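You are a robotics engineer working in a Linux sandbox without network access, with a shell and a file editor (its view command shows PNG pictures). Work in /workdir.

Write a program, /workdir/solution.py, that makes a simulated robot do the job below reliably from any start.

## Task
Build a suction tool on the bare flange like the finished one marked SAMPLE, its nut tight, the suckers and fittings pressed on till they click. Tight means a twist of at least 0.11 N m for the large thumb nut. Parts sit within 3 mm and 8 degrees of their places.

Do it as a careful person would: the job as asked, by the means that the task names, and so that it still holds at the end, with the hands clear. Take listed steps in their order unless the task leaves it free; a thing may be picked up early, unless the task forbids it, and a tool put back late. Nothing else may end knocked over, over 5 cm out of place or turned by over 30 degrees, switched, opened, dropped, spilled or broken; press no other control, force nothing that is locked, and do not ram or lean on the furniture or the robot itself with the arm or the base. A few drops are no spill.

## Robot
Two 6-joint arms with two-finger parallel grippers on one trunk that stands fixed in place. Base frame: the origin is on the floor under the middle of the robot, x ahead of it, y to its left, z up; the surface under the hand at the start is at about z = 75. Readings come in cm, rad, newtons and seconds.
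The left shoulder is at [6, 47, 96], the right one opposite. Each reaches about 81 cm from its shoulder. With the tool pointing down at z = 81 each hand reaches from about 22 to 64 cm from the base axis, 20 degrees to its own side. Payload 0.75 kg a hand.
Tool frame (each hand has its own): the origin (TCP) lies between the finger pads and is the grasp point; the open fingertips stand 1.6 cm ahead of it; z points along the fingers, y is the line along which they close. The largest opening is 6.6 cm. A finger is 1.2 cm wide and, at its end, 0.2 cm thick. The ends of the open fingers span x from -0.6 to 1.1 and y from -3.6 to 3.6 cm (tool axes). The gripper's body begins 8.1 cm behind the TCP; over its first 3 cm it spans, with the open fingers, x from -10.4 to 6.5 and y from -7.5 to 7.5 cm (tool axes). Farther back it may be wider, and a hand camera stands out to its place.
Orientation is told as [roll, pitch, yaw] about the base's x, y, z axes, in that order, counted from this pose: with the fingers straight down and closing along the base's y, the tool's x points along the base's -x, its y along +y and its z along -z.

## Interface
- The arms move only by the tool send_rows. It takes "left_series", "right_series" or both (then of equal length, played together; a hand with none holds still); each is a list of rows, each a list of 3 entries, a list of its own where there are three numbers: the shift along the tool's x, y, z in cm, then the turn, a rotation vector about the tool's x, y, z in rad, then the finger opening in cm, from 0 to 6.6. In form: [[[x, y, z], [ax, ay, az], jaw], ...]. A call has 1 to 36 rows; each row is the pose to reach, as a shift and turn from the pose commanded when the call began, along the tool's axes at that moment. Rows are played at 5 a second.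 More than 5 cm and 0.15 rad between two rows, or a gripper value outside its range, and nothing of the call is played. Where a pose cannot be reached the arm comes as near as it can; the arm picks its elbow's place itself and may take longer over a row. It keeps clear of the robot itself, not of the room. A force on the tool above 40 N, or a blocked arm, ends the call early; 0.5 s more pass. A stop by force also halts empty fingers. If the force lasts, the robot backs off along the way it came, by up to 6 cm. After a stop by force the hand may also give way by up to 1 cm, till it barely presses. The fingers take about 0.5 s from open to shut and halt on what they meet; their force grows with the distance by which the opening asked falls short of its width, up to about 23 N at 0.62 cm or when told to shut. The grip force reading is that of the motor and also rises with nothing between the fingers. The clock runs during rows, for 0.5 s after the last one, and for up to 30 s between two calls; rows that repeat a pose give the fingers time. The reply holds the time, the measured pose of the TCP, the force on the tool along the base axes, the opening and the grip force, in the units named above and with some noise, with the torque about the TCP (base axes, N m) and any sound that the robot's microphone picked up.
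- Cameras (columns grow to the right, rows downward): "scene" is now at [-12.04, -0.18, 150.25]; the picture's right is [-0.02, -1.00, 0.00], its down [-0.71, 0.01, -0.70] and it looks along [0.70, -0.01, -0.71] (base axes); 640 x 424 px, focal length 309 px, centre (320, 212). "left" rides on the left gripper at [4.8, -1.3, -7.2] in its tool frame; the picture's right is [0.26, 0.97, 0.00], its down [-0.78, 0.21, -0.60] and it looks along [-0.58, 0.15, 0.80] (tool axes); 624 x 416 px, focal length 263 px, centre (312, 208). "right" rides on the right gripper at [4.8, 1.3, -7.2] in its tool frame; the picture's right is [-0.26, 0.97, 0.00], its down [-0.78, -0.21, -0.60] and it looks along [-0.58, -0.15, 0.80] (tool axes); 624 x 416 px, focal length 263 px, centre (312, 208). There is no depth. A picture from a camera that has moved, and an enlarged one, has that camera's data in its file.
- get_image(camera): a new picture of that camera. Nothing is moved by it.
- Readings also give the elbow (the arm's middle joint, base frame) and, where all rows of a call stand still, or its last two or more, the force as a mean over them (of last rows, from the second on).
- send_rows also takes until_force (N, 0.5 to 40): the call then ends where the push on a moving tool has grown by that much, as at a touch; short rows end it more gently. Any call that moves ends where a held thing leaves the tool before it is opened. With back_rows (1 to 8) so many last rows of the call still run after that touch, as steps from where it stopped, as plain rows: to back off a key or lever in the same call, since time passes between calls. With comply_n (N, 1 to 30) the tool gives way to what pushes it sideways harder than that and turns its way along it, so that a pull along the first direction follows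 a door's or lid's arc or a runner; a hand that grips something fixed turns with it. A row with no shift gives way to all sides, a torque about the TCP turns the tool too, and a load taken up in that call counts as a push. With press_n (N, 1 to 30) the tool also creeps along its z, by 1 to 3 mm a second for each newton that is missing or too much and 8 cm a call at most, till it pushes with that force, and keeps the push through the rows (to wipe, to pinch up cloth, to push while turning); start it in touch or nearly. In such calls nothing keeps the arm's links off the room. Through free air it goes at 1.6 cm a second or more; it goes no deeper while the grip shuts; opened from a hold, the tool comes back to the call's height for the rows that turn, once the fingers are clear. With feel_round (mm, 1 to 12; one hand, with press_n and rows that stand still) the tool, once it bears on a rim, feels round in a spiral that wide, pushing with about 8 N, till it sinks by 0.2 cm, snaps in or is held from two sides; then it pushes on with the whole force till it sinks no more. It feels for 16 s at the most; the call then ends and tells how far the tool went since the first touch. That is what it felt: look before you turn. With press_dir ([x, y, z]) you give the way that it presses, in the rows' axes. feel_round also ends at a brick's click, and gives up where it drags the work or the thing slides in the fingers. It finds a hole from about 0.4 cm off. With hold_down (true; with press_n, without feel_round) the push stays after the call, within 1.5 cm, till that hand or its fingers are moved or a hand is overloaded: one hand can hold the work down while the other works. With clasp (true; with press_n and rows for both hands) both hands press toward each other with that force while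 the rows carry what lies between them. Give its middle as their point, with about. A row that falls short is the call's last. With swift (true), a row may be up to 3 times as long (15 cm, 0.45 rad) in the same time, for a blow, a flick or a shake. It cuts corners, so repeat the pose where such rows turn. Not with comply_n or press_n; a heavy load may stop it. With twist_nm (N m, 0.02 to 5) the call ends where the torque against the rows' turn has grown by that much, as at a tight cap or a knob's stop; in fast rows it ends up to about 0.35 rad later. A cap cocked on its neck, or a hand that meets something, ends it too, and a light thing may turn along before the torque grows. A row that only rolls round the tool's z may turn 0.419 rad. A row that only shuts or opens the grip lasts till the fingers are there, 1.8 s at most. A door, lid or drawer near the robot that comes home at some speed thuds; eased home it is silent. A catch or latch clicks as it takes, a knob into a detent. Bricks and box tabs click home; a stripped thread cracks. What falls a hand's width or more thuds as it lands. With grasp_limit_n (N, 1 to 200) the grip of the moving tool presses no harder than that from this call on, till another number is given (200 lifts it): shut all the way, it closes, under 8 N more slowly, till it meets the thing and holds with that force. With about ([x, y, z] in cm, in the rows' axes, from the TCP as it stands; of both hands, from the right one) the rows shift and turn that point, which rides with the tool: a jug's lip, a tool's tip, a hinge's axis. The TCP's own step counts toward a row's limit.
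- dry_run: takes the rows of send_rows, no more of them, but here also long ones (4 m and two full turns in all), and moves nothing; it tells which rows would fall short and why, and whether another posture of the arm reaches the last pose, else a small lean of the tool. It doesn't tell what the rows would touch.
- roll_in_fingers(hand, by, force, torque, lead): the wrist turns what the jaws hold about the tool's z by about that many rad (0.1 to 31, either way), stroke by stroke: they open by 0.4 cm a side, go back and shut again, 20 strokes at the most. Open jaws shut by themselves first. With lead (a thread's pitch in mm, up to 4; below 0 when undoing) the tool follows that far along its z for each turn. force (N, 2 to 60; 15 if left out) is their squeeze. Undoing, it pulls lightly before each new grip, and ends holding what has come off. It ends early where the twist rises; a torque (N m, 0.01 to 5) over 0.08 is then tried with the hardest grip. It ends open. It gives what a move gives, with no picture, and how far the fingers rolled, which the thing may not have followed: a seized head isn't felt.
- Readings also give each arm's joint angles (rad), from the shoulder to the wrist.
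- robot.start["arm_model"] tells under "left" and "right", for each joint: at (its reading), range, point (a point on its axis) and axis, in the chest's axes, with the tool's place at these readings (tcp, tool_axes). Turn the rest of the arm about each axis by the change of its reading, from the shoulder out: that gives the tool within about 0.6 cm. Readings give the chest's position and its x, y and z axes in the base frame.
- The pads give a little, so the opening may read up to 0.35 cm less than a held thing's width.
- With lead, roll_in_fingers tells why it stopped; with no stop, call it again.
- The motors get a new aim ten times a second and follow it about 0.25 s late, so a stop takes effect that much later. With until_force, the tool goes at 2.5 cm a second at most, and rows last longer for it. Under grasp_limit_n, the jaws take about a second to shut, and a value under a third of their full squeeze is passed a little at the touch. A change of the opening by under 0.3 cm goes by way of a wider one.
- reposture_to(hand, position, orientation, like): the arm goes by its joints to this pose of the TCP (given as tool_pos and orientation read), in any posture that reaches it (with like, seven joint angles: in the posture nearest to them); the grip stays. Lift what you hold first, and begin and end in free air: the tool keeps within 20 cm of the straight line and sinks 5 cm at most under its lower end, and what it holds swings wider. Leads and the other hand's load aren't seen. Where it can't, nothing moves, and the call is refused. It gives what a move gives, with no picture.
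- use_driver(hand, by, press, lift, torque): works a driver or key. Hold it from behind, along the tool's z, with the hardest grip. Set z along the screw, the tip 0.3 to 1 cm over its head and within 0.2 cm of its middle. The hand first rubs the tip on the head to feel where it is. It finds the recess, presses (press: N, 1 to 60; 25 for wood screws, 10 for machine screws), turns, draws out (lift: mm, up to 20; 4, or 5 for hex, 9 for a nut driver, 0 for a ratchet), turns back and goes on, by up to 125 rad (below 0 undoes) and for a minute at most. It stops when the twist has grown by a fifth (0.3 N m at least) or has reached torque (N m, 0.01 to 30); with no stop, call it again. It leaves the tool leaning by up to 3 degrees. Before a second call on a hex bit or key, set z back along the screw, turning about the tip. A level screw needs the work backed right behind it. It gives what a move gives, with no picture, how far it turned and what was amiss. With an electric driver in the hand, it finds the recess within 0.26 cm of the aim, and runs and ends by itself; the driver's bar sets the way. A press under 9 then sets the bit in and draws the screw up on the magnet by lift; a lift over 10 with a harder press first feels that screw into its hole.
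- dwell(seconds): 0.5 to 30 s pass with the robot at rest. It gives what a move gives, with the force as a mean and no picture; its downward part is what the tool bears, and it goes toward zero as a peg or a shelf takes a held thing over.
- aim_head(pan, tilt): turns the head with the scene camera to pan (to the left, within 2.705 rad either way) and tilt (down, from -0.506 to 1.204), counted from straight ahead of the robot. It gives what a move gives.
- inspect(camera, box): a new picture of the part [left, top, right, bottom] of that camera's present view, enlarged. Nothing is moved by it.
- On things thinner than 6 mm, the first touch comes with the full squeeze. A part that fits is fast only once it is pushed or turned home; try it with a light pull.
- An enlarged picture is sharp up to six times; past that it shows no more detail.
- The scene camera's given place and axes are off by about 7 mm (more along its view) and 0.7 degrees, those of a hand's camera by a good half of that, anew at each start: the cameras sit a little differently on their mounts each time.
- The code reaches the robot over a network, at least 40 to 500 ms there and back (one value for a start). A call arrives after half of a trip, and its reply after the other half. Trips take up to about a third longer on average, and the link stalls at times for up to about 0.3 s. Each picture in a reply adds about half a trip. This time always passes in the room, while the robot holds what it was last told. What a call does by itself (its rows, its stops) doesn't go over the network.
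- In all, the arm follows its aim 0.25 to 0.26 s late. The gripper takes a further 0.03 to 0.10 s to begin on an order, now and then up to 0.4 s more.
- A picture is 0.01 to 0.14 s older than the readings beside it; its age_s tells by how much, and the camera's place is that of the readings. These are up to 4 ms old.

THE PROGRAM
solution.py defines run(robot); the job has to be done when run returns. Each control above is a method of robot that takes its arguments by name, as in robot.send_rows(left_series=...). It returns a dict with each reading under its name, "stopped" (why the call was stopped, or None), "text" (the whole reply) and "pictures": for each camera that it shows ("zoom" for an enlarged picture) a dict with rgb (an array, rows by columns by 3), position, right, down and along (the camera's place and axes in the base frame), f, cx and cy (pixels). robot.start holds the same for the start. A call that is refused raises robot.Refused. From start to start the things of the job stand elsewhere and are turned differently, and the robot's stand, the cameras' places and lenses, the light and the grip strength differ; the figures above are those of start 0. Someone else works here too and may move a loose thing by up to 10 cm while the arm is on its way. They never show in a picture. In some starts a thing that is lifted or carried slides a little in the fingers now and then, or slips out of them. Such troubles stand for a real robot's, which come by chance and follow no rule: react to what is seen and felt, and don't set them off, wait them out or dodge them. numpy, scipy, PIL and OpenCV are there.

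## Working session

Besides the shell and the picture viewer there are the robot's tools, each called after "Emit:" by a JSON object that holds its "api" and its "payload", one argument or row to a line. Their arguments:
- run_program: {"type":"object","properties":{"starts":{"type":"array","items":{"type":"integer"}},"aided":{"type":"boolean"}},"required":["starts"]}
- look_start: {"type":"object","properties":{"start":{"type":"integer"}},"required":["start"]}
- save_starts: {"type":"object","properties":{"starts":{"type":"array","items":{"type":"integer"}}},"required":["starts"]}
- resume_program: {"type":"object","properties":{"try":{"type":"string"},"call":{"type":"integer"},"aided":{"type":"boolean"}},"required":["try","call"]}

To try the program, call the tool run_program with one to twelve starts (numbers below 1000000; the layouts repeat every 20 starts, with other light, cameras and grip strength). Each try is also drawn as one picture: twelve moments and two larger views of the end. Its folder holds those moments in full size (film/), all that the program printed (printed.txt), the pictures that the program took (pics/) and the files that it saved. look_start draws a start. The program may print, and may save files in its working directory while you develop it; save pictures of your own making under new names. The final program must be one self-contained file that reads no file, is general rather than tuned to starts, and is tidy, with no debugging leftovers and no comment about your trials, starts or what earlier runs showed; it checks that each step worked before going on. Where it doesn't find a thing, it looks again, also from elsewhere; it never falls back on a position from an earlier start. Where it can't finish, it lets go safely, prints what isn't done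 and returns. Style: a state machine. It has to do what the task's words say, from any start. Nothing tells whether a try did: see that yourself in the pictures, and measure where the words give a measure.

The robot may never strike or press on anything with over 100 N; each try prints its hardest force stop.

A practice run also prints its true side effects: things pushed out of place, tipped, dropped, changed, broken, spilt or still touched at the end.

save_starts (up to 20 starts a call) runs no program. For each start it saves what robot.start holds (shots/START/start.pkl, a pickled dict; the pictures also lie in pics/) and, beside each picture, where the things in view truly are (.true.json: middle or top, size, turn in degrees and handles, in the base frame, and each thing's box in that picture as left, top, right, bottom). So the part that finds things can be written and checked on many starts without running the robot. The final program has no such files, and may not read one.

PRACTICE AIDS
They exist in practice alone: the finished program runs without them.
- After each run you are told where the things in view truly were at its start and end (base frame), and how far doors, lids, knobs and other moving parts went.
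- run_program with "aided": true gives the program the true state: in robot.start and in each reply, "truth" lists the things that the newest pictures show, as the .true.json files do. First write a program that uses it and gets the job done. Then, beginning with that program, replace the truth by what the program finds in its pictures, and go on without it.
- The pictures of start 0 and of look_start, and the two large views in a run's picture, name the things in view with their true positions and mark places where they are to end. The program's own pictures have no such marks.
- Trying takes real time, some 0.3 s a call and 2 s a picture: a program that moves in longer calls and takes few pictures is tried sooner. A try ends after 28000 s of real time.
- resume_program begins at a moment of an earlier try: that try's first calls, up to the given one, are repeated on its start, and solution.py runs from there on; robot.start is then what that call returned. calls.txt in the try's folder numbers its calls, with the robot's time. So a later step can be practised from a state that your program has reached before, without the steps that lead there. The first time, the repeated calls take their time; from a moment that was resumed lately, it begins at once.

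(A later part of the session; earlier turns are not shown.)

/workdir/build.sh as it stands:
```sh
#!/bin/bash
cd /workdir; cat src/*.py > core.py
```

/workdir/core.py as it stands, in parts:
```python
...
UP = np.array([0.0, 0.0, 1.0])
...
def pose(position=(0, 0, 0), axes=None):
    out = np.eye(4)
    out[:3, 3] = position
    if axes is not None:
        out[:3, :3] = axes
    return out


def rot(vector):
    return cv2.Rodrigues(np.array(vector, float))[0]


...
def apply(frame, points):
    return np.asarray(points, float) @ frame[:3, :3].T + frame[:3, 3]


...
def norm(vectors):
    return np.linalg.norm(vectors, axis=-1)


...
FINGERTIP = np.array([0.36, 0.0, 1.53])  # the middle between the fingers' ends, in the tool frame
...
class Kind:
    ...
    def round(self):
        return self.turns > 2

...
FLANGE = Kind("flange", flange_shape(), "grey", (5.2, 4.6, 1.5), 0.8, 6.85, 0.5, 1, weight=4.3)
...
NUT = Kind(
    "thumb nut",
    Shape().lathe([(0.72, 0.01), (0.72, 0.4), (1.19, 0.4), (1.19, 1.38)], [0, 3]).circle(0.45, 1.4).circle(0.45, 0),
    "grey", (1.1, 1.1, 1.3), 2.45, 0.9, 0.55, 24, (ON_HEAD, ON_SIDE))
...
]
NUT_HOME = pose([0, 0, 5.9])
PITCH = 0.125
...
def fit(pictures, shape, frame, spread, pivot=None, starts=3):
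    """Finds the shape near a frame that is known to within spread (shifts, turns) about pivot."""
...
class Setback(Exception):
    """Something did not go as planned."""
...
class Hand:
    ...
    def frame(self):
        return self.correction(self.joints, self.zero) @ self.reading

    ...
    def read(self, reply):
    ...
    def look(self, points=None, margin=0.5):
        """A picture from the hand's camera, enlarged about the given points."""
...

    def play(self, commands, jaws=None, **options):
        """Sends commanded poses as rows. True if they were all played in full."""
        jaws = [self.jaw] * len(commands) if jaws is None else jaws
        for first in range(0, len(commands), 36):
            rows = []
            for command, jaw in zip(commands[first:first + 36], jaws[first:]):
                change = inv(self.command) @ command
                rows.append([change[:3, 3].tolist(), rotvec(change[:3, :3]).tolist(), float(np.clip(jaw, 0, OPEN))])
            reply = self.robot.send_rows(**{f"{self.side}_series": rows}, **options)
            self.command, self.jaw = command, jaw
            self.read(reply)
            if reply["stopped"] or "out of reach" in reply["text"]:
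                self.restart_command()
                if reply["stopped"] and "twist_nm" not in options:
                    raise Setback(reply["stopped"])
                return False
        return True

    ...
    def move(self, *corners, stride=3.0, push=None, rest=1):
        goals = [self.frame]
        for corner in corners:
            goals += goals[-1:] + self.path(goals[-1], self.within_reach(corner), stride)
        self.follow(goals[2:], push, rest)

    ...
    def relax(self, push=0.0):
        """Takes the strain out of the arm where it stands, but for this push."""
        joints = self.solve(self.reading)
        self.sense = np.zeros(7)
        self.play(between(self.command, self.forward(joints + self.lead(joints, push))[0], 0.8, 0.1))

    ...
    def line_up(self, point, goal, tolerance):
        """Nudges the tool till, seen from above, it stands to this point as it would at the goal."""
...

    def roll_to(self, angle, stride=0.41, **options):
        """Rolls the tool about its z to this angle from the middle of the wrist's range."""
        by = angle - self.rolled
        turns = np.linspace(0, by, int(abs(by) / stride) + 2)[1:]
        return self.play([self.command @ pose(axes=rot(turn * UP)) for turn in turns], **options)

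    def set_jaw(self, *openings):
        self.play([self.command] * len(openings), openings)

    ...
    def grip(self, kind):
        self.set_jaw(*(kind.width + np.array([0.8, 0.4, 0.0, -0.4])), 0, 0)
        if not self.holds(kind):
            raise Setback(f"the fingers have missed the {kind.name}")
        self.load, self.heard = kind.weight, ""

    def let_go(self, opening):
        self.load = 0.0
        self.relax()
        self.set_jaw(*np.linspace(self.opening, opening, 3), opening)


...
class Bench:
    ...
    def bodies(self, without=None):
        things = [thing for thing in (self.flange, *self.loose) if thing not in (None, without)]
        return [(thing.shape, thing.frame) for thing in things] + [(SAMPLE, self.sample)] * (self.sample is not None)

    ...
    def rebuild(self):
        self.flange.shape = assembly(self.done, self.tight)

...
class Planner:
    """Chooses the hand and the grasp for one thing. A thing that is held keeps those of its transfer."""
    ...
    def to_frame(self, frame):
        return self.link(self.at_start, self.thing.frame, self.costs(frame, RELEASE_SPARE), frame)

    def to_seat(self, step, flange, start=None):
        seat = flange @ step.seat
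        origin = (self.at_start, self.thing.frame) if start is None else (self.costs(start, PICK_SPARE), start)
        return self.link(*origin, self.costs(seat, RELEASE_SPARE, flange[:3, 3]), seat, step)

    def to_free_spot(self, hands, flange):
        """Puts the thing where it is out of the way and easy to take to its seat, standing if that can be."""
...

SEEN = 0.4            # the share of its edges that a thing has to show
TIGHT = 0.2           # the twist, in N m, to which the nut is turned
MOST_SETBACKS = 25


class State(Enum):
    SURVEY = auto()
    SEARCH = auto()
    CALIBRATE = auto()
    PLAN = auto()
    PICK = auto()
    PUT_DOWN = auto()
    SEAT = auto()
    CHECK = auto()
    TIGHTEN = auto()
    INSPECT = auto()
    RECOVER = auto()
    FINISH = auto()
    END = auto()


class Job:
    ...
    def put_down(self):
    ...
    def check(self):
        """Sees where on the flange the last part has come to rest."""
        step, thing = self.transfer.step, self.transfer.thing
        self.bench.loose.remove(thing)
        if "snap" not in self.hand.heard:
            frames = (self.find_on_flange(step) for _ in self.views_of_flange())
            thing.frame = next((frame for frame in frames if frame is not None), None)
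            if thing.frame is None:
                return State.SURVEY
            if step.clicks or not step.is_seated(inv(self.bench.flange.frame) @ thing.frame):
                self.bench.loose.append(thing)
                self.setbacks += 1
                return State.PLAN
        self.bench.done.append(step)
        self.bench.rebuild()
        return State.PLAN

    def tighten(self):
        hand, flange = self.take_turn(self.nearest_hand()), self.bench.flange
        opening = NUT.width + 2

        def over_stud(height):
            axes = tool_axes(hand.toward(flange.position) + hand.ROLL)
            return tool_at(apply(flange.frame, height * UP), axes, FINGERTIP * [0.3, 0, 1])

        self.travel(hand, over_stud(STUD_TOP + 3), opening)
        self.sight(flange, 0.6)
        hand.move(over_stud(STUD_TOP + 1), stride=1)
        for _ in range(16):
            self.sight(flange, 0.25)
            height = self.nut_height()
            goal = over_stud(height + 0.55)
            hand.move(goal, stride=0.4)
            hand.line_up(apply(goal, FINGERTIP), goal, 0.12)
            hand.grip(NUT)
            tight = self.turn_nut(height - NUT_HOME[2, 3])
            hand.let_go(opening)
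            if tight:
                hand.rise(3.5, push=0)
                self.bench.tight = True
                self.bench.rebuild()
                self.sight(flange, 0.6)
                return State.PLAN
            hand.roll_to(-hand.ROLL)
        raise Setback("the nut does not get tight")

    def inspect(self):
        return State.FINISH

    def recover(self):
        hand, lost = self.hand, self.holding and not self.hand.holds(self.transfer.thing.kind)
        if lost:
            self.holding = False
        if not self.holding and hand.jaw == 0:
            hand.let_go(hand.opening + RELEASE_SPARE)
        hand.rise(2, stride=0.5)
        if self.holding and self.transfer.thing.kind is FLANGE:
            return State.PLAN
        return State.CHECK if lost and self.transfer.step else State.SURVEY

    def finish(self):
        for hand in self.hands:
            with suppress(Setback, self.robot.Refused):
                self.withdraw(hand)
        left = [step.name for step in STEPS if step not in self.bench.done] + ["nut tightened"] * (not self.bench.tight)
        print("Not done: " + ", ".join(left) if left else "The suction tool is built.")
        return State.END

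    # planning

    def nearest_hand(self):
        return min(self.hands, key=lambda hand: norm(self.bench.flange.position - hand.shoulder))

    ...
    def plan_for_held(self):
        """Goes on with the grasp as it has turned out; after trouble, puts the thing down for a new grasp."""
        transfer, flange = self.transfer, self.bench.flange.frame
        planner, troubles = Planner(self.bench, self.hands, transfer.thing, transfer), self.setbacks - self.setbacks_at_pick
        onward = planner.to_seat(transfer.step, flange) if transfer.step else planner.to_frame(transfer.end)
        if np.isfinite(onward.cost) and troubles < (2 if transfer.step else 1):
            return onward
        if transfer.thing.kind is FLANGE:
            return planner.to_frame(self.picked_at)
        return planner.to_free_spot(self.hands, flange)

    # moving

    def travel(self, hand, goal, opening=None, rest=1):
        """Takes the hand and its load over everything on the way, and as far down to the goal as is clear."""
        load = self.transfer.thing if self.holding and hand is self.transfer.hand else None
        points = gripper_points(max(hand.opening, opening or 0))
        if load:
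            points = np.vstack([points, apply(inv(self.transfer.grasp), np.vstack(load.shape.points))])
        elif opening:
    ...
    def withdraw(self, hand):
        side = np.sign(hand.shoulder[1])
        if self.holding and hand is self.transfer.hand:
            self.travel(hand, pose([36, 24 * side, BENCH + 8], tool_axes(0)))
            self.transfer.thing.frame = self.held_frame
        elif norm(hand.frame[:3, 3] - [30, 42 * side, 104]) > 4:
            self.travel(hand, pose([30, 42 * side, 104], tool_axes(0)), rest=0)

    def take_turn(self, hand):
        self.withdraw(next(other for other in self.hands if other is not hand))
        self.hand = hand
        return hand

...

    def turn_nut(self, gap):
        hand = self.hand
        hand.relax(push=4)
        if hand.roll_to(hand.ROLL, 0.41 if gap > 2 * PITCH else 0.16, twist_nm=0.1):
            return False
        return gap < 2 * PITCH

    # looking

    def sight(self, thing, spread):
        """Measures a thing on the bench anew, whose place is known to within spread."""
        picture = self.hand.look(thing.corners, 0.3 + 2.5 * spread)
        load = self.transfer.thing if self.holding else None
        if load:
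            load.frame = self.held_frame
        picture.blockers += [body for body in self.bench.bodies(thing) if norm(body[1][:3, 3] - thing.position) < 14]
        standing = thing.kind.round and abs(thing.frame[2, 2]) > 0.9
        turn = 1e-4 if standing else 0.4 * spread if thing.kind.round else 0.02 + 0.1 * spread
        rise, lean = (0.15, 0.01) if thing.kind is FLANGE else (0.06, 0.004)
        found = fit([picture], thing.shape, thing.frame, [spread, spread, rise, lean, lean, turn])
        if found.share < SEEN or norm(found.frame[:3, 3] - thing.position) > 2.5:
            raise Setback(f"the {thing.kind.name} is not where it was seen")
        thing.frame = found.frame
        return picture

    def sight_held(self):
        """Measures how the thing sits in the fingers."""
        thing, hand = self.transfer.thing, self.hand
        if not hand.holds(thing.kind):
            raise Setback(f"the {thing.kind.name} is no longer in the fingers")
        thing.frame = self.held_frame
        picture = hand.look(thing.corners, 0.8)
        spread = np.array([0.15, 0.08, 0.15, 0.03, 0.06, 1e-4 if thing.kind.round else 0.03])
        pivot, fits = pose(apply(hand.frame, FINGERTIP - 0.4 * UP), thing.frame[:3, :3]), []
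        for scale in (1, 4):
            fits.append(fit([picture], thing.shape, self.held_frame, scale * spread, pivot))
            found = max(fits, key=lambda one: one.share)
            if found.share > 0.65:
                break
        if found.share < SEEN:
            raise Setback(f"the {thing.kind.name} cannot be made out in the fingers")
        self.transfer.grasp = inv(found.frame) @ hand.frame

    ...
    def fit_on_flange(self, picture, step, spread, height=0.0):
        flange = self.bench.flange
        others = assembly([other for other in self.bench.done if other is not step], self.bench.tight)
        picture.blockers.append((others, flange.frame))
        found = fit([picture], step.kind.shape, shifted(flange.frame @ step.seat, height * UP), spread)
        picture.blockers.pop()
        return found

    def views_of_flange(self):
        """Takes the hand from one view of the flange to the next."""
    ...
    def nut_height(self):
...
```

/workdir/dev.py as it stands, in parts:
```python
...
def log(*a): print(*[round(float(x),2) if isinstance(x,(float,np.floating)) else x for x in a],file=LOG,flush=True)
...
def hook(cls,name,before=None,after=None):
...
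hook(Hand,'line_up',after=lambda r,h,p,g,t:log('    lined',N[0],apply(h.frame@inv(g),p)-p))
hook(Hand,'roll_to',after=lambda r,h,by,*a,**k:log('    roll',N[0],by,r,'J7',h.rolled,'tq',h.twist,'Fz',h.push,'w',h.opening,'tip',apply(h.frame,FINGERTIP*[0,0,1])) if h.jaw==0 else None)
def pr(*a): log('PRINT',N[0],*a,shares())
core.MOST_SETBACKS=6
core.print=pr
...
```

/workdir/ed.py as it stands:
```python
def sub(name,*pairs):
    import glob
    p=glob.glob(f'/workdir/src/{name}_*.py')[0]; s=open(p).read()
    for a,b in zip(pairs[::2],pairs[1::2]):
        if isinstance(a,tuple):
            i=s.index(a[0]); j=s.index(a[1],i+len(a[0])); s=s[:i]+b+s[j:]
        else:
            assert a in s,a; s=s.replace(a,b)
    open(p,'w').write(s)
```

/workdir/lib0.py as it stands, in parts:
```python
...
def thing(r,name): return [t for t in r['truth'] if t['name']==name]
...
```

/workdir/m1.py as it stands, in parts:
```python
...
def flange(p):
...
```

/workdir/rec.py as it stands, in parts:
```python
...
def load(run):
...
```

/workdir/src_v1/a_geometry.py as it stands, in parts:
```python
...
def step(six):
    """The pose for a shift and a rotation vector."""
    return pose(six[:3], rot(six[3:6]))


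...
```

```bash
cd /workdir && cat > t14.py <<'E'
import rec,glob,pickle,numpy as np
for d in sorted(glob.glob('runs/0*')):
    try: L=rec.load(d)
    except Exception: continue
    o=[]
    for s in('left','right'):
        g=[r[s+'_grasp_force'] for n,k,r in L if s+'_grasp_force' in r and r[s+'_grasp_force']>12]
        o.append(np.percentile(g,70).round(1) if g else None)
    print(d[5:],*o,end=' | ')
E
python t14.py
python - <<'E'
from ed import sub
sub('b','NUT_HOME = pose([0, 0, 5.9])','NUT_HOME = pose([0, 0, 5.95])')
sub('e',('    def roll_to(','    def set_jaw'),'''    def roll_to(self, angle):
        """Rolls the tool about its z to this angle from the middle of the wrist's range, easing off at the end."""
        by = angle - self.rolled
        turns = np.linspace(0, by, int(abs(by) / 0.41) + 2)[1:]
        turns = np.r_[turns[:-1], by - np.array([0.3, 0.06, 0]) * turns[0]]
        self.play([self.command @ pose(axes=rot(turn * UP)) for turn in turns])

    def mean_twist(self):
        twists = []
        for _ in range(3):
            self.play([self.command])
            twists.append(self.twist)
        return np.mean(twists)

''',
'    def play(self, commands, jaws=None, **options):','    def play(self, commands, jaws=None):',
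'rows}, **options)','rows})',
'if reply["stopped"] and "twist_nm" not in options:','if reply["stopped"]:')
sub('g',('TIGHT = 0.2','\n\nclass State'),'''TIGHT = 0.11          # the least twist on the nut, in N m
MOST_SETBACKS = 10    # in one step
''',
('        for _ in range(16):\n            self.sight(flange, 0.25)','    def inspect('),'''        hand.roll_to(0.2 - hand.ROLL)
        friction, margin = hand.mean_twist(), 0.07
        for _ in range(16):
            hand.roll_to(-hand.ROLL)
            self.sight(flange, 0.25)
            height = self.nut_height()
            goal = over_stud(height + 0.55)
            hand.move(goal, stride=0.4)
            hand.line_up(apply(goal, FINGERTIP), goal, 0.12)
            hand.grip(NUT)
            hand.relax(push=5)
            twist = self.turn_nut(height - NUT_HOME[2, 3], friction, TIGHT + margin)
            hand.let_go(opening)
            if twist > TIGHT + margin:
                hand.rise(3.5, push=0)
                self.bench.tight, self.setbacks = True, 0
                self.bench.rebuild()
                self.sight(flange, 0.6)
                return State.PLAN
            if twist > TIGHT:
                margin *= 0.75
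        raise Setback("the nut does not get tight")

''',
'FINGERTIP * [0.3, 0, 1]','FINGERTIP * [0.45, 0, 1]',
('    def turn_nut(','    # looking'),'''    def turn_nut(self, gap, friction, enough):
        """One stroke, feeling for the seat when the gap is small. Gives the greatest twist beyond the wrist's friction."""
        hand, twists = self.hand, [0.0]
        stride = 0.4 if gap < 2.5 * PITCH else 2 * hand.ROLL
        while hand.rolled < hand.ROLL - 0.1 and max(twists) <= enough and sum(np.array(twists) > TIGHT) < 6:
            rising = hand.twist - friction > 0.9 * TIGHT
            hand.roll_to(min(hand.rolled + (0.12 if rising else stride), hand.ROLL))
            if hand.twist - friction > TIGHT and gap < 2.5 * PITCH:
                twists.append(hand.mean_twist() - friction)
        return max(twists)

''',
('    def inspect(','    def recover'),'''    def inspect(self):
        """Looks the finished tool over, and takes up again any step whose part isn't there."""
        self.take_turn(self.nearest_hand())
        unseen = [step for step in self.bench.done if step.clicks]
        for _ in self.views_of_flange():
            picture = self.sight(self.bench.flange, 0.4)
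            unseen = [step for step in unseen if self.fit_on_flange(picture, step, SEATED_SPREAD).share < SEEN]
            if not unseen:
                return State.FINISH
        self.bench.done = [step for step in self.bench.done if step not in unseen]
        raise Setback(f"the {unseen[0].name} is not to be seen")

''',
'''SEEN = 0.4            # the share of its edges that a thing has to show
''','''SEEN = 0.4            # the share of its edges that a thing has to show
SEATED_SPREAD = (0.1, 0.1, 0.15, 0.03, 0.03, 1e-4)
''',
('    def finish(','        left = [step.name'),'''    def finish(self):
        for _ in range(3):
            with suppress(Setback, self.robot.Refused):
                if self.holding:
                    self.transfer = self.plan_put_down()
                    self.put_down()
                for hand in self.hands:
                    self.withdraw(hand)
''',
('        transfer, flange = self.transfer, self.bench.flange.frame\n        planner, troubles','    # moving'),'''        transfer, flange = self.transfer, self.bench.flange.frame
        planner, troubles = Planner(self.bench, self.hands, transfer.thing, transfer), self.setbacks - self.setbacks_at_pick
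        onward = planner.to_seat(transfer.step, flange) if transfer.step else planner.to_frame(transfer.end)
        return onward if np.isfinite(onward.cost) and troubles < (2 if transfer.step else 1) else self.plan_put_down()

    def plan_put_down(self):
        """Takes the held thing to a free spot, or else back to where it came from."""
        planner = Planner(self.bench, self.hands, self.transfer.thing, self.transfer)
        if planner.kind is not FLANGE and self.bench.flange:
            transfer = planner.to_free_spot(self.hands, self.bench.flange.frame)
            if np.isfinite(transfer.cost):
                return transfer
        return planner.to_frame(self.picked_at)

''',
'''        self.bench.done.append(step)
        self.bench.rebuild()
''','''        self.bench.done.append(step)
        self.bench.rebuild()
        self.setbacks = 0
''',
('    def sight(self','    def sight_held'),'''    def sight(self, thing, spread):
        """Measures a thing on the bench anew, whose place is known to within spread."""
        picture = self.hand.look(thing.corners, 0.3 + 2.5 * spread)
        if self.holding:
            self.transfer.thing.frame = self.held_frame
        picture.blockers += [body for body in self.bench.bodies(thing) if norm(body[1][:3, 3] - thing.position) < 14]
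        standing = thing.kind.round and abs(thing.frame[2, 2]) > 0.9
        turn = 1e-4 if standing else 0.4 * spread if thing.kind.round else 0.02 + 0.1 * spread
        rise, lean = (0.15, 0.01) if thing.kind is FLANGE else (0.06, 0.004)
        for shift, turn in ((spread, turn), (0.8, 4 * turn)):
            found = fit([picture], thing.shape, thing.frame, [shift, shift, rise, lean, lean, turn])
            if found.share > SEEN and norm(found.frame[:3, 3] - thing.position) < 2.5:
                thing.frame = found.frame
                return picture
        raise Setback(f"the {thing.kind.name} is not where it was seen")

''')
s=open('dev.py').read()
s=s.replace("hook(Hand,'roll_to',after=lambda r,h,by,*a,**k:log('    roll',N[0],by,r,'J7',h.rolled,'tq',h.twist,'Fz',h.push,'w',h.opening,'tip',apply(h.frame,FINGERTIP*[0,0,1])) if h.jaw==0 else None)",
"""TW=[]
hook(Hand,'roll_to',after=lambda r,h,by:TW.append('%.1f:%.2f'%(h.rolled,h.twist)) if h.jaw==0 else None)
hook(Hand,'mean_twist',after=lambda r,h:TW.append('[%.2f]'%r))
hook(Job,'turn_nut',after=lambda r,j,*a:(log('    stroke',N[0],r,'Fz',j.hand.push,'w',j.hand.opening,*TW),TW.clear()))""").replace('>1700','>2600').replace('MOST_SETBACKS=6','MOST_SETBACKS=4')
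open('dev.py','w').write(s)
E
./build.sh; python -c "import dev"
```

```text
004_start17 None 25.8 | 004_start7 None 23.3 | 005_start0 None None | 005_start10 None None | 006_start1 None None | 006_start11 None None | 006_start6 None None | 006_start7 None None | 007_start6 None None | 007_start7 None None | 008_start11 None 30.9 | 008_start6 32.8 32.9 | 010_start6 None 19.1 | 011_start20 None None | 011_start21 None None | 011_start22 None None | 011_start23 None None | 011_start24 None None | 011_start25 None None | 011_start26 None None | 011_start27 None None | 011_start28 None None | 011_start29 None None | 012_start0 22.8 22.4 | 012_start12 33.0 32.8 | 012_start6 32.9 32.7 | 013_start0 None None | 014_start0 22.4 None | 015_start0 22.4 None | 016_start0 23.0 None | 
```

Emit:
{"api": "run_program", "payload": {
  "starts": [0,6,7],
  "aided": true
}}

```text
start 0: the program ran to its end; ended at 845 s after 603 calls; force stops 0; side effects: none; picture: runs/017_start0/film.png
truly, at the start (base frame, cm): bare tool flange middle [45.8, 4.5, 78.9], turned -97.0 degrees; red collar middle [42.7, -5.0, 76.2], turned 96.0 degrees; black cross arm middle [41.2, 20.7, 76.6], turned 124.0 degrees; white cross arm middle [35.3, 2.0, 76.1], turned -82.0 degrees; large thumb nut middle [51.5, -4.6, 75.7], turned -123.0 degrees; black hose fitting middle [44.4, -22.9, 76.2], turned 72.0 degrees; brass silencer middle [45.0, -9.1, 76.3], turned -160.0 degrees; blue sucker middle [28.8, 0.8, 76.1], turned -83.0 degrees; blue sucker middle [51.2, 14.6, 76.1], turned 141.0 degrees; blue sucker middle [31.6, -9.2, 76.1], turned 78.0 degrees; blue sucker middle [30.5, -20.5, 76.1], turned -99.0 degrees; small wooden holder middle [49.5, -17.0, 75.5], turned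 -90.0 degrees; short test block middle [60.0, -25.0, 78.7], turned -93.0 degrees
truly, at the end (base frame, cm): bare tool flange middle [36.7, 5.0, 78.9], turned -119.0 degrees; red collar middle [36.7, 5.0, 77.8], turned 46.0 degrees; black cross arm middle [36.7, 5.0, 80.6], turned 61.0 degrees; white cross arm middle [36.7, 5.0, 81.1], turned -28.0 degrees; large thumb nut middle [36.7, 5.0, 81.7], turned -105.0 degrees; black hose fitting middle [35.8, 9.7, 77.1], turned 152.0 degrees; brass silencer middle [32.3, 3.3, 77.1], turned 128.0 degrees; blue sucker middle [39.4, 9.9, 82.5], turned -173.0 degrees; blue sucker middle [31.8, 7.6, 82.5], turned 130.0 degrees; blue sucker middle [41.6, 2.4, 82.5], turned 81.0 degrees; blue sucker middle [34.0, 0.1, 82.5], turned -95.0 degrees; usb stick middle [56.4, -56.7, 75.4], turned -20.0 degrees; short test block middle [60.0, -25.0, 78.7], turned -93.0 degrees; small wooden holder middle [49.5, -17.0, 75.5], turned -90.0 degrees; speed dial middle [69.2, -45.3, 80.4], turned to 70.0 degrees (shut 0.0, open 70.0); down button middle [68.8, -37.7, 79.8], slid to -0.0 (shut 0.0, open 0.3)
truly, parts that move: parts scale tare button slides from 0 (shut) to 2 (open) mm: -0 at the start, -0 to -0 on the way, -0 at the end; power switch turns from 0 (shut) to 20 (open) degrees: 20 at the start, 20 to 20 on the way, 20 at the end; speed dial turns from 0 (shut) to 70 (open) degrees: 70 at the start, 70 to 70 on the way, 70 at the end; down button slides from 0 (shut) to 3 (open) mm: -0 at the start, -0 to -0 on the way, -0 at the end; up button slides from 0 (shut) to 3 (open) mm: -0 at the start, -0 to -0 on the way, -0 at the end

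start 6: the program ran to its end; ended at 621 s after 436 calls; force stops 0; side effects: none; picture: runs/017_start6/film.png
truly, at the start (base frame, cm): bare tool flange middle [28.6, 2.7, 78.9], turned 7.0 degrees; red collar middle [44.9, 17.5, 76.2], turned -3.0 degrees; black cross arm middle [34.8, 25.9, 76.6], turned 91.0 degrees; white cross arm middle [33.3, -18.2, 76.1], turned 107.0 degrees; large thumb nut middle [37.1, -6.2, 75.7], turned 130.0 degrees; black hose fitting middle [31.6, -6.7, 76.2], turned -137.0 degrees; brass silencer middle [43.1, -22.4, 76.3], turned -169.0 degrees; blue sucker middle [42.2, 26.2, 76.1], turned 33.0 degrees; blue sucker middle [25.6, 17.1, 76.1], turned 77.0 degrees; blue sucker middle [45.7, 2.9, 76.1], turned -61.0 degrees; blue sucker middle [40.6, 5.8, 76.1], turned 105.0 degrees; small wooden holder middle [44.5, -12.0, 75.5], turned -90.0 degrees; short test block middle [55.0, -20.0, 78.7], turned -93.0 degrees; middle test block middle [63.0, -18.5, 79.5], turned -88.0 degrees
truly, at the end (base frame, cm): bare tool flange middle [28.0, 4.5, 78.9], turned -18.0 degrees; red collar middle [28.1, 4.5, 77.8], turned -51.0 degrees; black cross arm middle [28.0, 4.5, 80.6], turned 163.0 degrees; white cross arm middle [28.0, 4.5, 81.1], turned 71.0 degrees; large thumb nut middle [28.0, 4.5, 81.7], turned 95.0 degrees; black hose fitting middle [23.7, 2.8, 77.1], turned -168.0 degrees; brass silencer middle [30.5, 0.5, 77.1], turned -96.0 degrees; blue sucker middle [33.4, 2.9, 82.6], turned -101.0 degrees; blue sucker middle [26.2, -0.8, 82.5], turned 156.0 degrees; blue sucker middle [22.7, 6.2, 82.5], turned -55.0 degrees; blue sucker middle [29.9, 9.8, 82.5], turned 131.0 degrees; usb stick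 middle [51.4, -51.7, 75.4], turned -20.0 degrees; short test block middle [55.0, -20.0, 78.7], turned -93.0 degrees; speed dial middle [64.2, -40.3, 80.4], turned to 70.0 degrees (shut 0.0, open 70.0); small wooden holder middle [44.5, -12.0, 75.5], turned -90.0 degrees; probe button middle [64.1, -36.0, 79.8], slid to -0.0 (shut 0.0, open 0.3)
truly, parts that move: speed dial turns from 0 (shut) to 70 (open) degrees: 70 at the start, 70 to 70 on the way, 70 at the end; probe button slides from 0 (shut) to 3 (open) mm: -0 at the start, -0 to -0 on the way, -0 at the end; down button slides from 0 (shut) to 3 (open) mm: -0 at the start, -0 to -0 on the way, -0 at the end; power switch turns from 0 (shut) to 20 (open) degrees: 20 at the start, 20 to 20 on the way, 20 at the end; parts scale tare button slides from 0 (shut) to 2 (open) mm: -0 at the start, -0 to -0 on the way, -0 at the end

start 7: the program ran to its end; ended at 190 s after 123 calls; force stops 0; side effects: st silencer is still touched; picture: runs/017_start7/film.png
truly, at the start (base frame, cm): bare tool flange middle [36.7, 2.4, 78.9], turned 92.0 degrees; red collar middle [27.3, 3.2, 76.2], turned 134.0 degrees; black cross arm middle [28.1, 16.3, 76.6], turned -103.0 degrees; white cross arm middle [27.4, -20.1, 76.1], turned 59.0 degrees; large thumb nut middle [46.9, -26.1, 75.7], turned 141.0 degrees; black hose fitting middle [35.8, -18.6, 76.2], turned -72.0 degrees; brass silencer middle [44.1, 3.5, 76.3], turned 63.0 degrees; blue sucker middle [52.4, 5.8, 76.1], turned 130.0 degrees; blue sucker middle [37.2, 14.8, 76.1], turned -80.0 degrees; blue sucker middle [37.4, -9.3, 76.1], turned 35.0 degrees; blue sucker middle [45.8, -4.0, 76.1], turned 74.0 degrees; small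 wooden holder middle [44.5, -17.0, 75.5], turned -90.0 degrees; short test block middle [55.0, -25.0, 78.7], turned -93.0 degrees; middle test block middle [63.0, -23.5, 79.5], turned -88.0 degrees; power switch middle [64.2, -33.2, 79.8], turned to 20.0 degrees (shut 0.0, open 20.0)
truly, at the end (base frame, cm): bare tool flange middle [36.7, 2.5, 78.9], turned 92.0 degrees; red collar middle [27.3, 3.2, 76.2], turned 134.0 degrees; black cross arm middle [28.1, 16.3, 76.6], turned -103.0 degrees; white cross arm middle [27.4, -20.1, 76.1], turned 59.0 degrees; large thumb nut middle [46.9, -26.1, 75.7], turned 141.0 degrees; black hose fitting middle [39.8, -1.1, 77.1], turned -12.0 degrees; brass silencer middle [38.2, 7.0, 87.8], turned -138.0 degrees; blue sucker middle [52.4, 5.8, 76.1], turned 130.0 degrees; blue sucker middle [37.2, 14.8, 76.1], turned -80.0 degrees; blue sucker middle [37.4, -9.3, 76.1], turned 35.0 degrees; blue sucker middle [45.8, -4.0, 76.1], turned 74.0 degrees; small wooden holder middle [44.5, -17.0, 75.5], turned -90.0 degrees; short test block middle [55.0, -25.0, 78.7], turned -93.0 degrees; usb stick middle [51.4, -56.7, 75.4], turned -20.0 degrees; parts scale tare button middle [74.4, -5.5, 76.9], slid to -0.0 (shut 0.0, open 0.2); middle test block middle [63.0, -23.5, 79.5], turned -88.0 degrees
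truly, parts that move: power switch turns from 0 (shut) to 20 (open) degrees: 20 at the start, 20 to 20 on the way, 20 at the end; speed dial turns from 0 (shut) to 70 (open) degrees: 70 at the start, 70 to 70 on the way, 70 at the end; down button slides from 0 (shut) to 3 (open) mm: -0 at the start, -0 to -0 on the way, -0 at the end; parts scale tare button slides from 0 (shut) to 2 (open) mm: -0 at the start, -0 to -0 on the way, -0 at the end
```

```bash
cd /workdir; for s in 0 6; do grep -E "^==|PRINT|stroke|END|  nut" runs/017_start$s/dev.txt | grep -v CHECK | cut -c1-230 | sed 's/TRUE//g'; done; echo; tail -n +22 runs/017_start7/dev.txt | grep -v lined | cut -c1-220
```

```text
== SURVEY call 0 t None real 0 
== CALIBRATE call 10 t 8.4 real 18 
== CALIBRATE call 22 t 37.3 real 44 
== PICK call 35 t 63.8 real 76 left white cross arm cost 6.1 lean 0 head -28 [32.81  2.19 74.99] -> [27. 18. 75.] 
== PUT_DOWN call 45 t 82.7 real 97 left white cross arm cost 0.0 lean 0 head -12 [32.86  1.92 76.42] -> [27. 18. 75.] 
== PICK call 53 t 94.2 real 115 left flange cost 0.4 lean 7 head -7 [43.12  4.64 74.99] -> [35.  4. 75.] 
== PUT_DOWN call 62 t 112.5 real 138 left flange cost 0.1 lean 7 head -1 [42.94  4.81 76.17] -> [35.  4. 75.] 
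== PICK call 70 t 123.8 real 155 right hose fitting cost 3.1 lean 15 head -3 [ 41.46 -22.21  75.  ] -> [32.45  7.79 75.68] hose fitting in AIR IN
== SEAT call 80 t 142.3 real 175 right hose fitting cost 5.0 lean 14 head -25 [ 41.7  -22.98  76.53] -> [32.45  7.79 75.68] hose fitting in AIR IN
PRINT 107 SEAT: the hose fitting does not go home 
== RECOVER call 107 t 165.3 real 218 
== SURVEY call 108 t 168.3 real 222 
== SEAT call 117 t 174.1 real 239 right hose fitting cost 5.2 lean 15 head -26 [ 35.63 -23.95  80.45] -> [32.67  8.   75.72] hose fitting in AIR IN
PRINT 143 SEAT: the hose fitting does not go home 
== RECOVER call 143 t 199.3 real 285 
== SURVEY call 144 t 202.3 real 289 
== PUT_DOWN call 153 t 208.0 real 305 right hose fitting cost 6.6 lean 16 head 44 [ 35.44 -24.05  80.47] -> [27. -4. 75.] 
== PICK call 161 t 224.9 real 326 left hose fitting cost 0.1 lean 1 head -27 [27.14 -3.76 74.99] -> [32.43  7.63 75.72] hose fitting in AIR IN
== SEAT call 171 t 243.9 real 343 left hose fitting cost 1.0 lean 0 head -0 [27.41 -3.59 76.13] -> [32.43  7.63 75.72] hose fitting in AIR IN
== PICK call 188 t 262.8 real 371 right silencer cost 0.0 lean 0 head 60 [42.14 -8.72 75.  ] -> [31.62  0.19 75.67] silencer in VENT
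== SEAT call 198 t 281.1 real 387 right silencer cost -0.0 lean 0 head -4 [42.18 -9.25 76.33] -> [31.62  0.19 75.67] silencer in VENT
== PICK call 214 t 300.1 real 417 right red collar cost 1.0 lean 7 head 40 [40.   -4.67 74.98] -> [34.87  3.45 76.52] red collar on the post
== SEAT call 223 t 311.4 real 430 right red collar cost 0.9 lean 8 head -4 [39.96 -5.02 76.21] -> [34.87  3.45 76.52] red collar on the post
== PICK call 247 t 340.3 real 479 left black cross arm cost 1.5 lean 0 head -22 [38.83 20.6  74.99] -> [34.81  3.53 78.93] black cross arm on the post
== SEAT call 257 t 359.4 real 505 left black cross arm cost 1.5 lean 0 head -43 [38.32 20.63 76.73] -> [34.81  3.53 78.93] black cross arm on the post
== PICK call 285 t 390.3 real 563 left white cross arm cost 1.5 lean 0 head -12 [27.01 17.97 74.94] -> [34.99  3.49 79.85] white cross arm on the post
== SEAT call 294 t 402.1 real 579 left white cross arm cost 10.4 lean 1 head 48 [26.79 18.3  76.61] -> [34.99  3.49 79.85] white cross arm on the post
== PICK call 320 t 431.6 real 641 right thumb nut cost 1.4 lean 15 head 1 [48.5  -4.26 74.99] -> [34.8   3.37 81.76] thumb nut on the stud
== SEAT call 330 t 450.6 real 665 right thumb nut cost 3.1 lean 15 head 26 [48.74 -4.79 76.28] -> [34.8   3.37 81.76] thumb nut on the stud
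== TIGHTEN call 351 t 475.0 real 713 
  nut 362 0.68/92 6.77  thu [37.3, 3.2] z81.8 tilt0 yaw-82.0  fla [37.3, 3.2] z75.0 tilt0 yaw-96.0
    stroke 366 0.0 Fz 4.0 w 2.37 [0.03] 2.8:0.09
  nut 371 0.58/92 6.54  thu [37.2, 3.2] z81.7 tilt0 yaw-42.0  fla [37.2, 3.2] z75.0 tilt0 yaw-96.0
    stroke 375 0.0 Fz 5.2 w 2.4 2.8:0.14
  nut 380 0.54/92 6.4  thu [37.1, 3.4] z81.6 tilt0 yaw1.0  fla [37.1, 3.4] z75.0 tilt0 yaw-97.0
    stroke 385 0.0 Fz 5.5 w 2.34 2.8:0.12
  nut 390 0.65/92 6.35  thu [37.0, 3.7] z81.5 tilt0 yaw42.0  fla [37.0, 3.7] z75.0 tilt0 yaw-102.0
    stroke 394 0.0 Fz 6.6 w 2.4 2.8:0.10
  nut 399 0.64/92 6.22  thu [37.0, 4.1] z81.3 tilt0 yaw82.0  fla [37.0, 4.1] z75.0 tilt0 yaw-105.0
    stroke 423 0.06 Fz 3.7 w 2.34 -2.4:0.12 -2.0:0.09 -1.6:0.13 -1.2:0.14 -1.1:0.09 -0.7:0.08 -0.3:0.09 0.1:0.10 0.5:0.15 [0.10] 0.9:0.11 1.3:0.15 [0.08] 1.7:0.10 2.1:0.12 2.5:0.06 2.8:0.08
  nut 428 0.56/80 6.13  thu [36.8, 4.4] z81.2 tilt0 yaw130.0  fla [36.8, 4.4] z75.0 tilt0 yaw-106.0
    stroke 453 0.1 Fz 6.3 w 2.37 -2.4:0.10 -2.0:0.13 -1.6:0.10 -1.2:0.12 -0.8:0.10 -0.4:0.10 0.0:0.08 0.4:0.06 0.8:0.12 1.2:0.12 1.6:0.13 2.0:0.10 2.4:0.16 [0.13] 2.5:0.14 2.7:0.15 [0.11] 2.8:0.13
  nut 458 0.56/74 6.02  thu [36.8, 4.8] z81.1 tilt0 yaw170.0  fla [36.8, 4.8] z75.0 tilt0 yaw-108.0
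    stroke 492 0.2 Fz 3.5 w 2.34 -2.4:0.06 -2.0:0.14 -1.9:0.13 -1.5:0.10 -1.1:0.13 -0.7:0.12 -0.3:0.08 0.1:0.06 0.5:0.11 0.9:0.09 1.3:0.13 1.7:0.22 [0.13] 2.1:0.27 [0.20] 2.3:0.30 [0.19] 2.4:0.26 [0.15] 2.8:0.28 [0.23]
== PICK call 496 t 675.9 real 1037 left sucker cost 1.5 lean 0 head 61 [26.38  1.14 75.  ] -> [36.54  9.98 81.24] second sucker on the black arm
== SEAT call 505 t 693.3 real 1061 left sucker cost -0.1 lean 1 head -55 [25.98  0.98 76.41] -> [36.54  9.98 81.24] second sucker on the black arm
== PICK call 520 t 714.0 real 1101 right sucker cost 1.3 lean 15 head 3 [29.07 -8.65 75.  ] -> [39.05  2.49 81.33] first sucker on the white arm
== SEAT call 530 t 732.4 real 1126 right sucker cost 1.0 lean 14 head 8 [28.96 -9.2  76.65] -> [39.05  2.49 81.33] first sucker on the white arm
== PICK call 550 t 759.1 real 1184 left sucker cost 0.0 lean 8 head 19 [48.56 14.59 75.  ] -> [29.12  7.92 81.24] second sucker on the white arm
== SEAT call 560 t 778.2 real 1203 left sucker cost -0.1 lean 7 head 26 [48.06 15.03 76.2 ] -> [29.12  7.92 81.24] second sucker on the white arm
== PICK call 573 t 794.0 real 1233 right sucker cost -0.1 lean 0 head -4 [ 27.84 -19.73  75.  ] -> [31.57  0.1  81.31] first sucker on the black arm
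== SEAT call 583 t 810.4 real 1249 right sucker cost -0.1 lean 2 head 5 [ 27.79 -20.68  76.84] -> [31.57  0.1  81.31] first sucker on the black arm
== INSPECT call 599 t 830.2 real 1293 
== FINISH call 602 t 839.5 real 1302 
PRINT 603 The suction tool is built. 0.70/121 0.85/123 0.84/85 0.47/15
END call 603 t 845.3 real 1305 pics 215 cpu 63
== SURVEY call 0 t None real 0 
== CALIBRATE call 10 t 8.4 real 19 
== CALIBRATE call 22 t 37.1 real 45 
== PICK call 35 t 64.0 real 76 right hose fitting cost -0.1 lean 0 head 1 [32.95 -8.98 75.  ] -> [26.63 -2.88 75.72] hose fitting in AIR IN
== SEAT call 44 t 75.8 real 91 right hose fitting cost -0.1 lean 0 head -17 [32.86 -8.94 76.5 ] -> [26.63 -2.88 75.72] hose fitting in AIR IN
== PICK call 58 t 91.2 real 115 right silencer cost 0.0 lean 0 head -5 [ 44.76 -25.04  75.  ] -> [33.83 -2.04 75.72] silencer in VENT
== SEAT call 67 t 103.4 real 130 right silencer cost 0.0 lean 1 head 65 [ 44.74 -24.62  76.6 ] -> [33.83 -2.04 75.72] silencer in VENT
== PICK call 87 t 132.5 real 176 left red collar cost 0.4 lean 0 head -8 [46.29 15.18 74.98] -> [29.69  0.39 76.5 ] red collar on the post
== SEAT call 97 t 151.1 real 197 left red collar cost 0.4 lean 1 head -4 [45.95 15.59 76.22] -> [29.69  0.39 76.5 ] red collar on the post
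== PICK call 118 t 178.7 real 249 left black cross arm cost 1.6 lean 0 head -52 [35.95 23.62 74.99] -> [29.89  0.39 78.91] black cross arm on the post
== SEAT call 127 t 192.3 real 266 left black cross arm cost 4.1 lean 1 head 69 [35.7  23.83 76.64] -> [29.89  0.39 78.91] black cross arm on the post
== PICK call 151 t 218.1 real 314 right white cross arm cost 1.6 lean 0 head 59 [ 34.68 -20.57  74.99] -> [29.87  0.28 79.91] white cross arm on the post
== SEAT call 161 t 236.9 real 334 right white cross arm cost 4.7 lean 0 head 29 [ 34.7  -20.45  76.7 ] -> [29.87  0.28 79.91] white cross arm on the post
== PICK call 192 t 273.8 real 393 right thumb nut cost 0.4 lean 0 head 6 [38.53 -8.55 74.99] -> [29.8   0.08 81.79] thumb nut on the stud
== SEAT call 201 t 286.5 real 410 right thumb nut cost 0.4 lean 0 head -0 [38.2  -8.44 76.59] -> [29.8   0.08 81.79] thumb nut on the stud
== TIGHTEN call 223 t 311.5 real 463 
  nut 234 0.71/92 6.77  thu [28.6, 2.3] z81.8 tilt0 yaw138.0  fla [28.6, 2.3] z75.0 tilt0 yaw6.0
    stroke 238 0.0 Fz 5.0 w 2.35 [0.05] 2.8:0.07
  nut 243 0.68/92 6.64  thu [28.5, 2.5] z81.7 tilt0 yaw179.0  fla [28.5, 2.5] z75.0 tilt0 yaw5.0
    stroke 247 0.0 Fz 2.3 w 2.35 2.8:0.08
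  nut 252 0.71/92 6.51  thu [28.5, 2.7] z81.6 tilt0 yaw-142.0  fla [28.5, 2.7] z75.0 tilt0 yaw3.0
    stroke 256 0.0 Fz 5.8 w 2.38 2.8:0.12
  nut 261 0.65/92 6.38  thu [28.4, 3.0] z81.5 tilt0 yaw-102.0  fla [28.4, 3.0] z75.0 tilt0 yaw0.0
    stroke 265 0.0 Fz 1.0 w 2.32 2.8:0.09
  nut 270 0.72/92 6.27  thu [28.3, 3.4] z81.3 tilt0 yaw-61.0  fla [28.3, 3.4] z75.0 tilt0 yaw-2.0
    stroke 274 0.0 Fz 2.1 w 2.35 2.8:0.11
  nut 279 0.69/85 6.14  thu [28.1, 3.8] z81.2 tilt0 yaw-23.0  fla [28.1, 3.8] z75.0 tilt0 yaw-3.0
    stroke 296 0.0 Fz 3.1 w 2.38 -2.4:0.10 -2.0:0.11 -1.6:0.11 -1.2:0.08 -0.8:0.10 -0.4:0.07 -0.0:0.14 0.4:0.08 0.8:0.12 1.2:0.13 1.6:0.11 2.0:0.07 2.4:0.07 2.8:0.03
  nut 301 0.69/79 6.1  thu [28.0, 4.0] z81.1 tilt0 yaw17.0  fla [28.0, 4.0] z75.0 tilt0 yaw-3.0
    stroke 330 0.21 Fz 2.8 w 2.32 -2.4:0.14 -2.0:0.13 -1.6:0.13 -1.2:0.12 -0.8:0.12 -0.4:0.06 -0.0:0.15 0.1:0.17 [0.11] 0.5:0.11 0.9:0.06 1.3:0.17 [0.11] 1.7:0.23 [0.22] 1.8:0.07 2.2:0.30 [0.26]
== PICK call 334 t 475.3 real 760 left sucker cost 0.4 lean 8 head 3 [47.13  0.59 75.  ] -> [24.03  3.98 81.35] second sucker on the black arm
== SEAT call 343 t 490.4 real 778 left sucker cost -0.0 lean 6 head 35 [47.09  0.87 76.5 ] -> [24.03  3.98 81.35] second sucker on the black arm
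== PICK call 356 t 506.2 real 808 left sucker cost 0.3 lean 7 head 12 [26.72 14.9  75.  ] -> [27.47 -3.03 81.41] second sucker on the white arm
== SEAT call 365 t 517.5 real 822 left sucker cost 0.2 lean 7 head 109 [26.78 14.85 76.79] -> [27.47 -3.03 81.41] second sucker on the white arm
== PICK call 383 t 542.6 real 873 left sucker cost 0.1 lean 0 head 0 [43.34 23.88 75.  ] -> [34.65  0.58 81.28] first sucker on the black arm
== SEAT call 392 t 555.8 real 889 left sucker cost 0.2 lean 1 head -110 [43.35 24.17 76.72] -> [34.65  0.58 81.28] first sucker on the black arm
== PICK call 407 t 579.5 real 934 left sucker cost -0.0 lean 0 head -69 [41.9   3.58 75.  ] -> [31.11  7.69 81.27] first sucker on the white arm
== SEAT call 416 t 591.9 real 950 left sucker cost -0.1 lean 1 head -35 [41.77  3.91 76.36] -> [31.11  7.69 81.27] first sucker on the white arm
== INSPECT call 432 t 610.8 real 991 
== FINISH call 435 t 615.7 real 999 
PRINT 436 The suction tool is built. 0.68/120 0.74/73
END call 436 t 621.0 real 1004 pics 151 cpu 49

== SEAT call 44 t 78.9 real 93 right hose fitting cost 1.2 lean 7 head 54 [ 36.87 -18.25  76.75] -> [40.99 -0.58 75.74] hose fitting in AIR IN
  seat 47 held 0.78/101 [ 0.23 -0.02  0.99] [-7.1 -0.4] w1.63 | fl 0.90/214 err [ 0.15 -0.2   3.33] [-0.1  0.2  1.3] Fz 0.4 TRUE hos [39.9, -1.0] z79.2 tilt0 yaw-10.0 TRUE fla [36.7, 2.4] z75.0 tilt0 yaw92.0
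  seat 50 held 0.77/101 [ 0.23 -0.02  0.98] [-7.  -0.4] w1.63 | fl 0.87/199 err [0.17 0.06 1.21] [-0.2  0.2 -0. ] Fz 2.1 TRUE hos [39.7, -1.0] z77.1 tilt0 yaw-11.0 TRUE fla [36.7, 2.4] z75.0 tilt0 yaw92.0
  seat 55 held 0.68/101 [ 0.25 -0.02  0.97] [-7.2 -0.3] w1.66 | fl 0.84/187 err [0.09 0.02 0.41] [ 0.2  0.7 -0.1] Fz 2.7 TRUE hos [39.7, -1.1] z76.2 tilt1 yaw-12.0 TRUE fla [36.7, 2.4] z75.0 tilt0 yaw92.0
      !! 56 {'heard': 'snap'}
  release 56 [-0.08  0.03 -0.05] [ 0.5  0.5 -0.2] Fz 7.0
== CHECK call 59 t 97.4 real 121 
== PICK call 59 t 97.4 real 121 left silencer cost 0.5 lean 8 head 47 [45.3   4.11 75.  ] -> [40.71  6.59 75.76] silencer in VENT
PRINT 62 PICK: the silencer is not where it was seen -0.00/88 0.03/58
== RECOVER call 62 t 107.8 real 133 
== SURVEY call 63 t 110.4 real 134 
  stock True [('flang', [37.8, 2.8]), ('black', [28.8, 16.7]), ('white', [28.8, -20.0]), ('red c', [28.3, 3.5]), ('sucke', [38.7, -9.0]), ('sucke', [47.1, -3.4]), ('sucke', [53.7, 6.5]), ('sucke', [38.1, 15.3]), ('silen'
== PICK call 72 t 116.7 real 151 left silencer cost 16.4 lean 45 head 34 [53.56  2.5  75.72] -> [40.64  6.56 75.73] silencer in VENT
  sight 74 silenc 0.61/92 [53.1   2.51 75.71] [-56.24  10.97 168.85] TRUE sil [51.0, 2.1] z74.7 tilt95 yaw79.0
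  sight 76 silenc 0.66/85 [53.03  2.54 75.62] [-56.34  10.44 169.52] TRUE sil [51.0, 2.1] z74.7 tilt95 yaw79.0
   held 0.78/54 [ 0.38 -0.02  1.43] [43.2 -0.1] w1.22 Fz -5.6
== SEAT call 81 t 139.3 real 172 left silencer cost 4.2 lean 49 head 156 [53.15  2.41 77.46] -> [40.64  6.56 75.73] silencer in VENT
      !! 82 {'left hand out of reach, approached as far as the arm can': 'row 22 (row 22: joint 4 at its end (1 is at the shoulder); short by 0.2 cm and 0.07 rad)'}
PRINT 84 SEAT: the flange is not where it was seen 0.00/0 0.00/0
== RECOVER call 84 t 145.1 real 183 
== SURVEY call 85 t 147.9 real 186 
      !! 86 {'left hand out of reach, approached as far as the arm can': 'row 5 (row 5: joint 4 at its end (1 is at the shoulder); short by 1.6 cm and 0.105 rad)'}
  stock True [('flang', [37.9, 2.9]), ('black', [28.8, 16.7]), ('white', [28.8, -20.0]), ('red c', [28.3, 3.5]), ('sucke', [38.7, -9.0]), ('sucke', [47.1, -3.4]), ('sucke', [53.7, 6.5]), ('sucke', [38.1, 15.3]), ('silen'
== SEAT call 94 t 151.1 real 200 left silencer cost 4.3 lean 49 head 156 [44.34  3.58 93.36] -> [40.7   6.63 75.73] silencer in VENT
      !! 95 {'left hand out of reach, approached as far as the arm can': 'row 3 (row 3: joint 4 at its end (1 is at the shoulder); short by 1.7 cm and 0.105 rad)'}
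PRINT 97 SEAT: the flange is not where it was seen 0.13/5 0.13/5
== RECOVER call 97 t 157.3 real 209 
== SURVEY call 98 t 160.1 real 211 
      !! 99 {'left hand out of reach, approached as far as the arm can': 'row 3 (row 3: joint 4 at its end (1 is at the shoulder); short by 1.6 cm and 0.105 rad)'}
  stock True [('flang', [37.9, 2.9]), ('black', [28.8, 16.7]), ('white', [28.8, -20.0]), ('red c', [28.3, 3.5]), ('sucke', [38.7, -9.0]), ('sucke', [47.1, -3.4]), ('sucke', [53.7, 6.5]), ('sucke', [38.1, 15.3]), ('silen'
== PUT_DOWN call 107 t 162.8 real 226 left silencer cost 9.7 lean 49 head 156 [44.3   3.78 95.73] -> [33. 12. 75.] 
      !! 108 {'left hand out of reach, approached as far as the arm can': 'row 3 (row 3: joint 4 at its end (1 is at the shoulder); short by 1.1 cm and 0.105 rad)'}
      !! 110 {'left hand out of reach, approached as far as the arm can': 'row 2 (row 2: joint 4 at its end (1 is at the shoulder); short by 1.3 cm and 0.07 rad)'}
      !! 111 {'left hand out of reach, approached as far as the arm can': 'row 6 (row 6: joint 4 at its end (1 is at the shoulder); short by 0.4 cm and 0.017 rad)'}
PRINT 111 PUT_DOWN: something lies under the silencer 
== FINISH call 111 t 173.8 real 241 
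== PUT_DOWN call 111 t 173.8 real 242 left silencer cost 9.7 lean 49 head 156 [44.02  3.88 95.4 ] -> [33. 12. 75.] 
      !! 112 {'left hand out of reach, approached as far as the arm can': 'row 3 (row 3: joint 4 at its end (1 is at the shoulder); short by 1.0 cm and 0.105 rad)'}
      !! 114 {'left hand out of reach, approached as far as the arm can': 'row 2 (row 2: joint 4 at its end (1 is at the shoulder); short by 1.1 cm and 0.07 rad)'}
      !! 115 {'left hand out of reach, approached as far as the arm can': 'row 5 (row 5: joint 4 at its end (1 is at the shoulder); short by 0.3 cm and 0.017 rad)'}
== PUT_DOWN call 115 t 179.6 real 251 left silencer cost 9.7 lean 49 head 156 [42.51  5.19 92.04] -> [33. 12. 75.] 
      !! 116 {'left hand out of reach, approached as far as the arm can': 'row 3 (row 3: joint 4 at its end (1 is at the shoulder); short by 1.0 cm and 0.105 rad)'}
      !! 118 {'left hand out of reach, approached as far as the arm can': 'row 2 (row 2: joint 4 at its end (1 is at the shoulder); short by 0.9 cm and 0.07 rad)'}
      !! 119 {'left hand out of reach, approached as far as the arm can': 'row 4 (row 4: joint 4 at its end (1 is at the shoulder); short by 0.3 cm and 0.017 rad)'}
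== PUT_DOWN call 119 t 184.8 real 262 left silencer cost 9.7 lean 49 head 156 [41.13  5.82 90.01] -> [33. 12. 75.] 
      !! 120 {'left hand out of reach, approached as far as the arm can': 'row 3 (row 3: joint 4 at its end (1 is at the shoulder); short by 1.0 cm and 0.105 rad)'}
      !! 122 {'left hand out of reach, approached as far as the arm can': 'row 1 (row 1: joint 4 at its end (1 is at the shoulder); short by 1.2 cm and 0.052 rad)'}
      !! 123 {'left hand out of reach, approached as far as the arm can': 'row 4 (row 4: joint 4 at its end (1 is at the shoulder); short by 0.3 cm and 0.017 rad)'}
PRINT 123 Not done: silencer in VENT, red collar on the post, black cross arm on the post, white cross arm on the post, thumb nut on the stud, first sucker on the black arm, second sucker on the black arm, first sucker o
END call 123 t 190.1 real 272 pics 63 cpu 30
```

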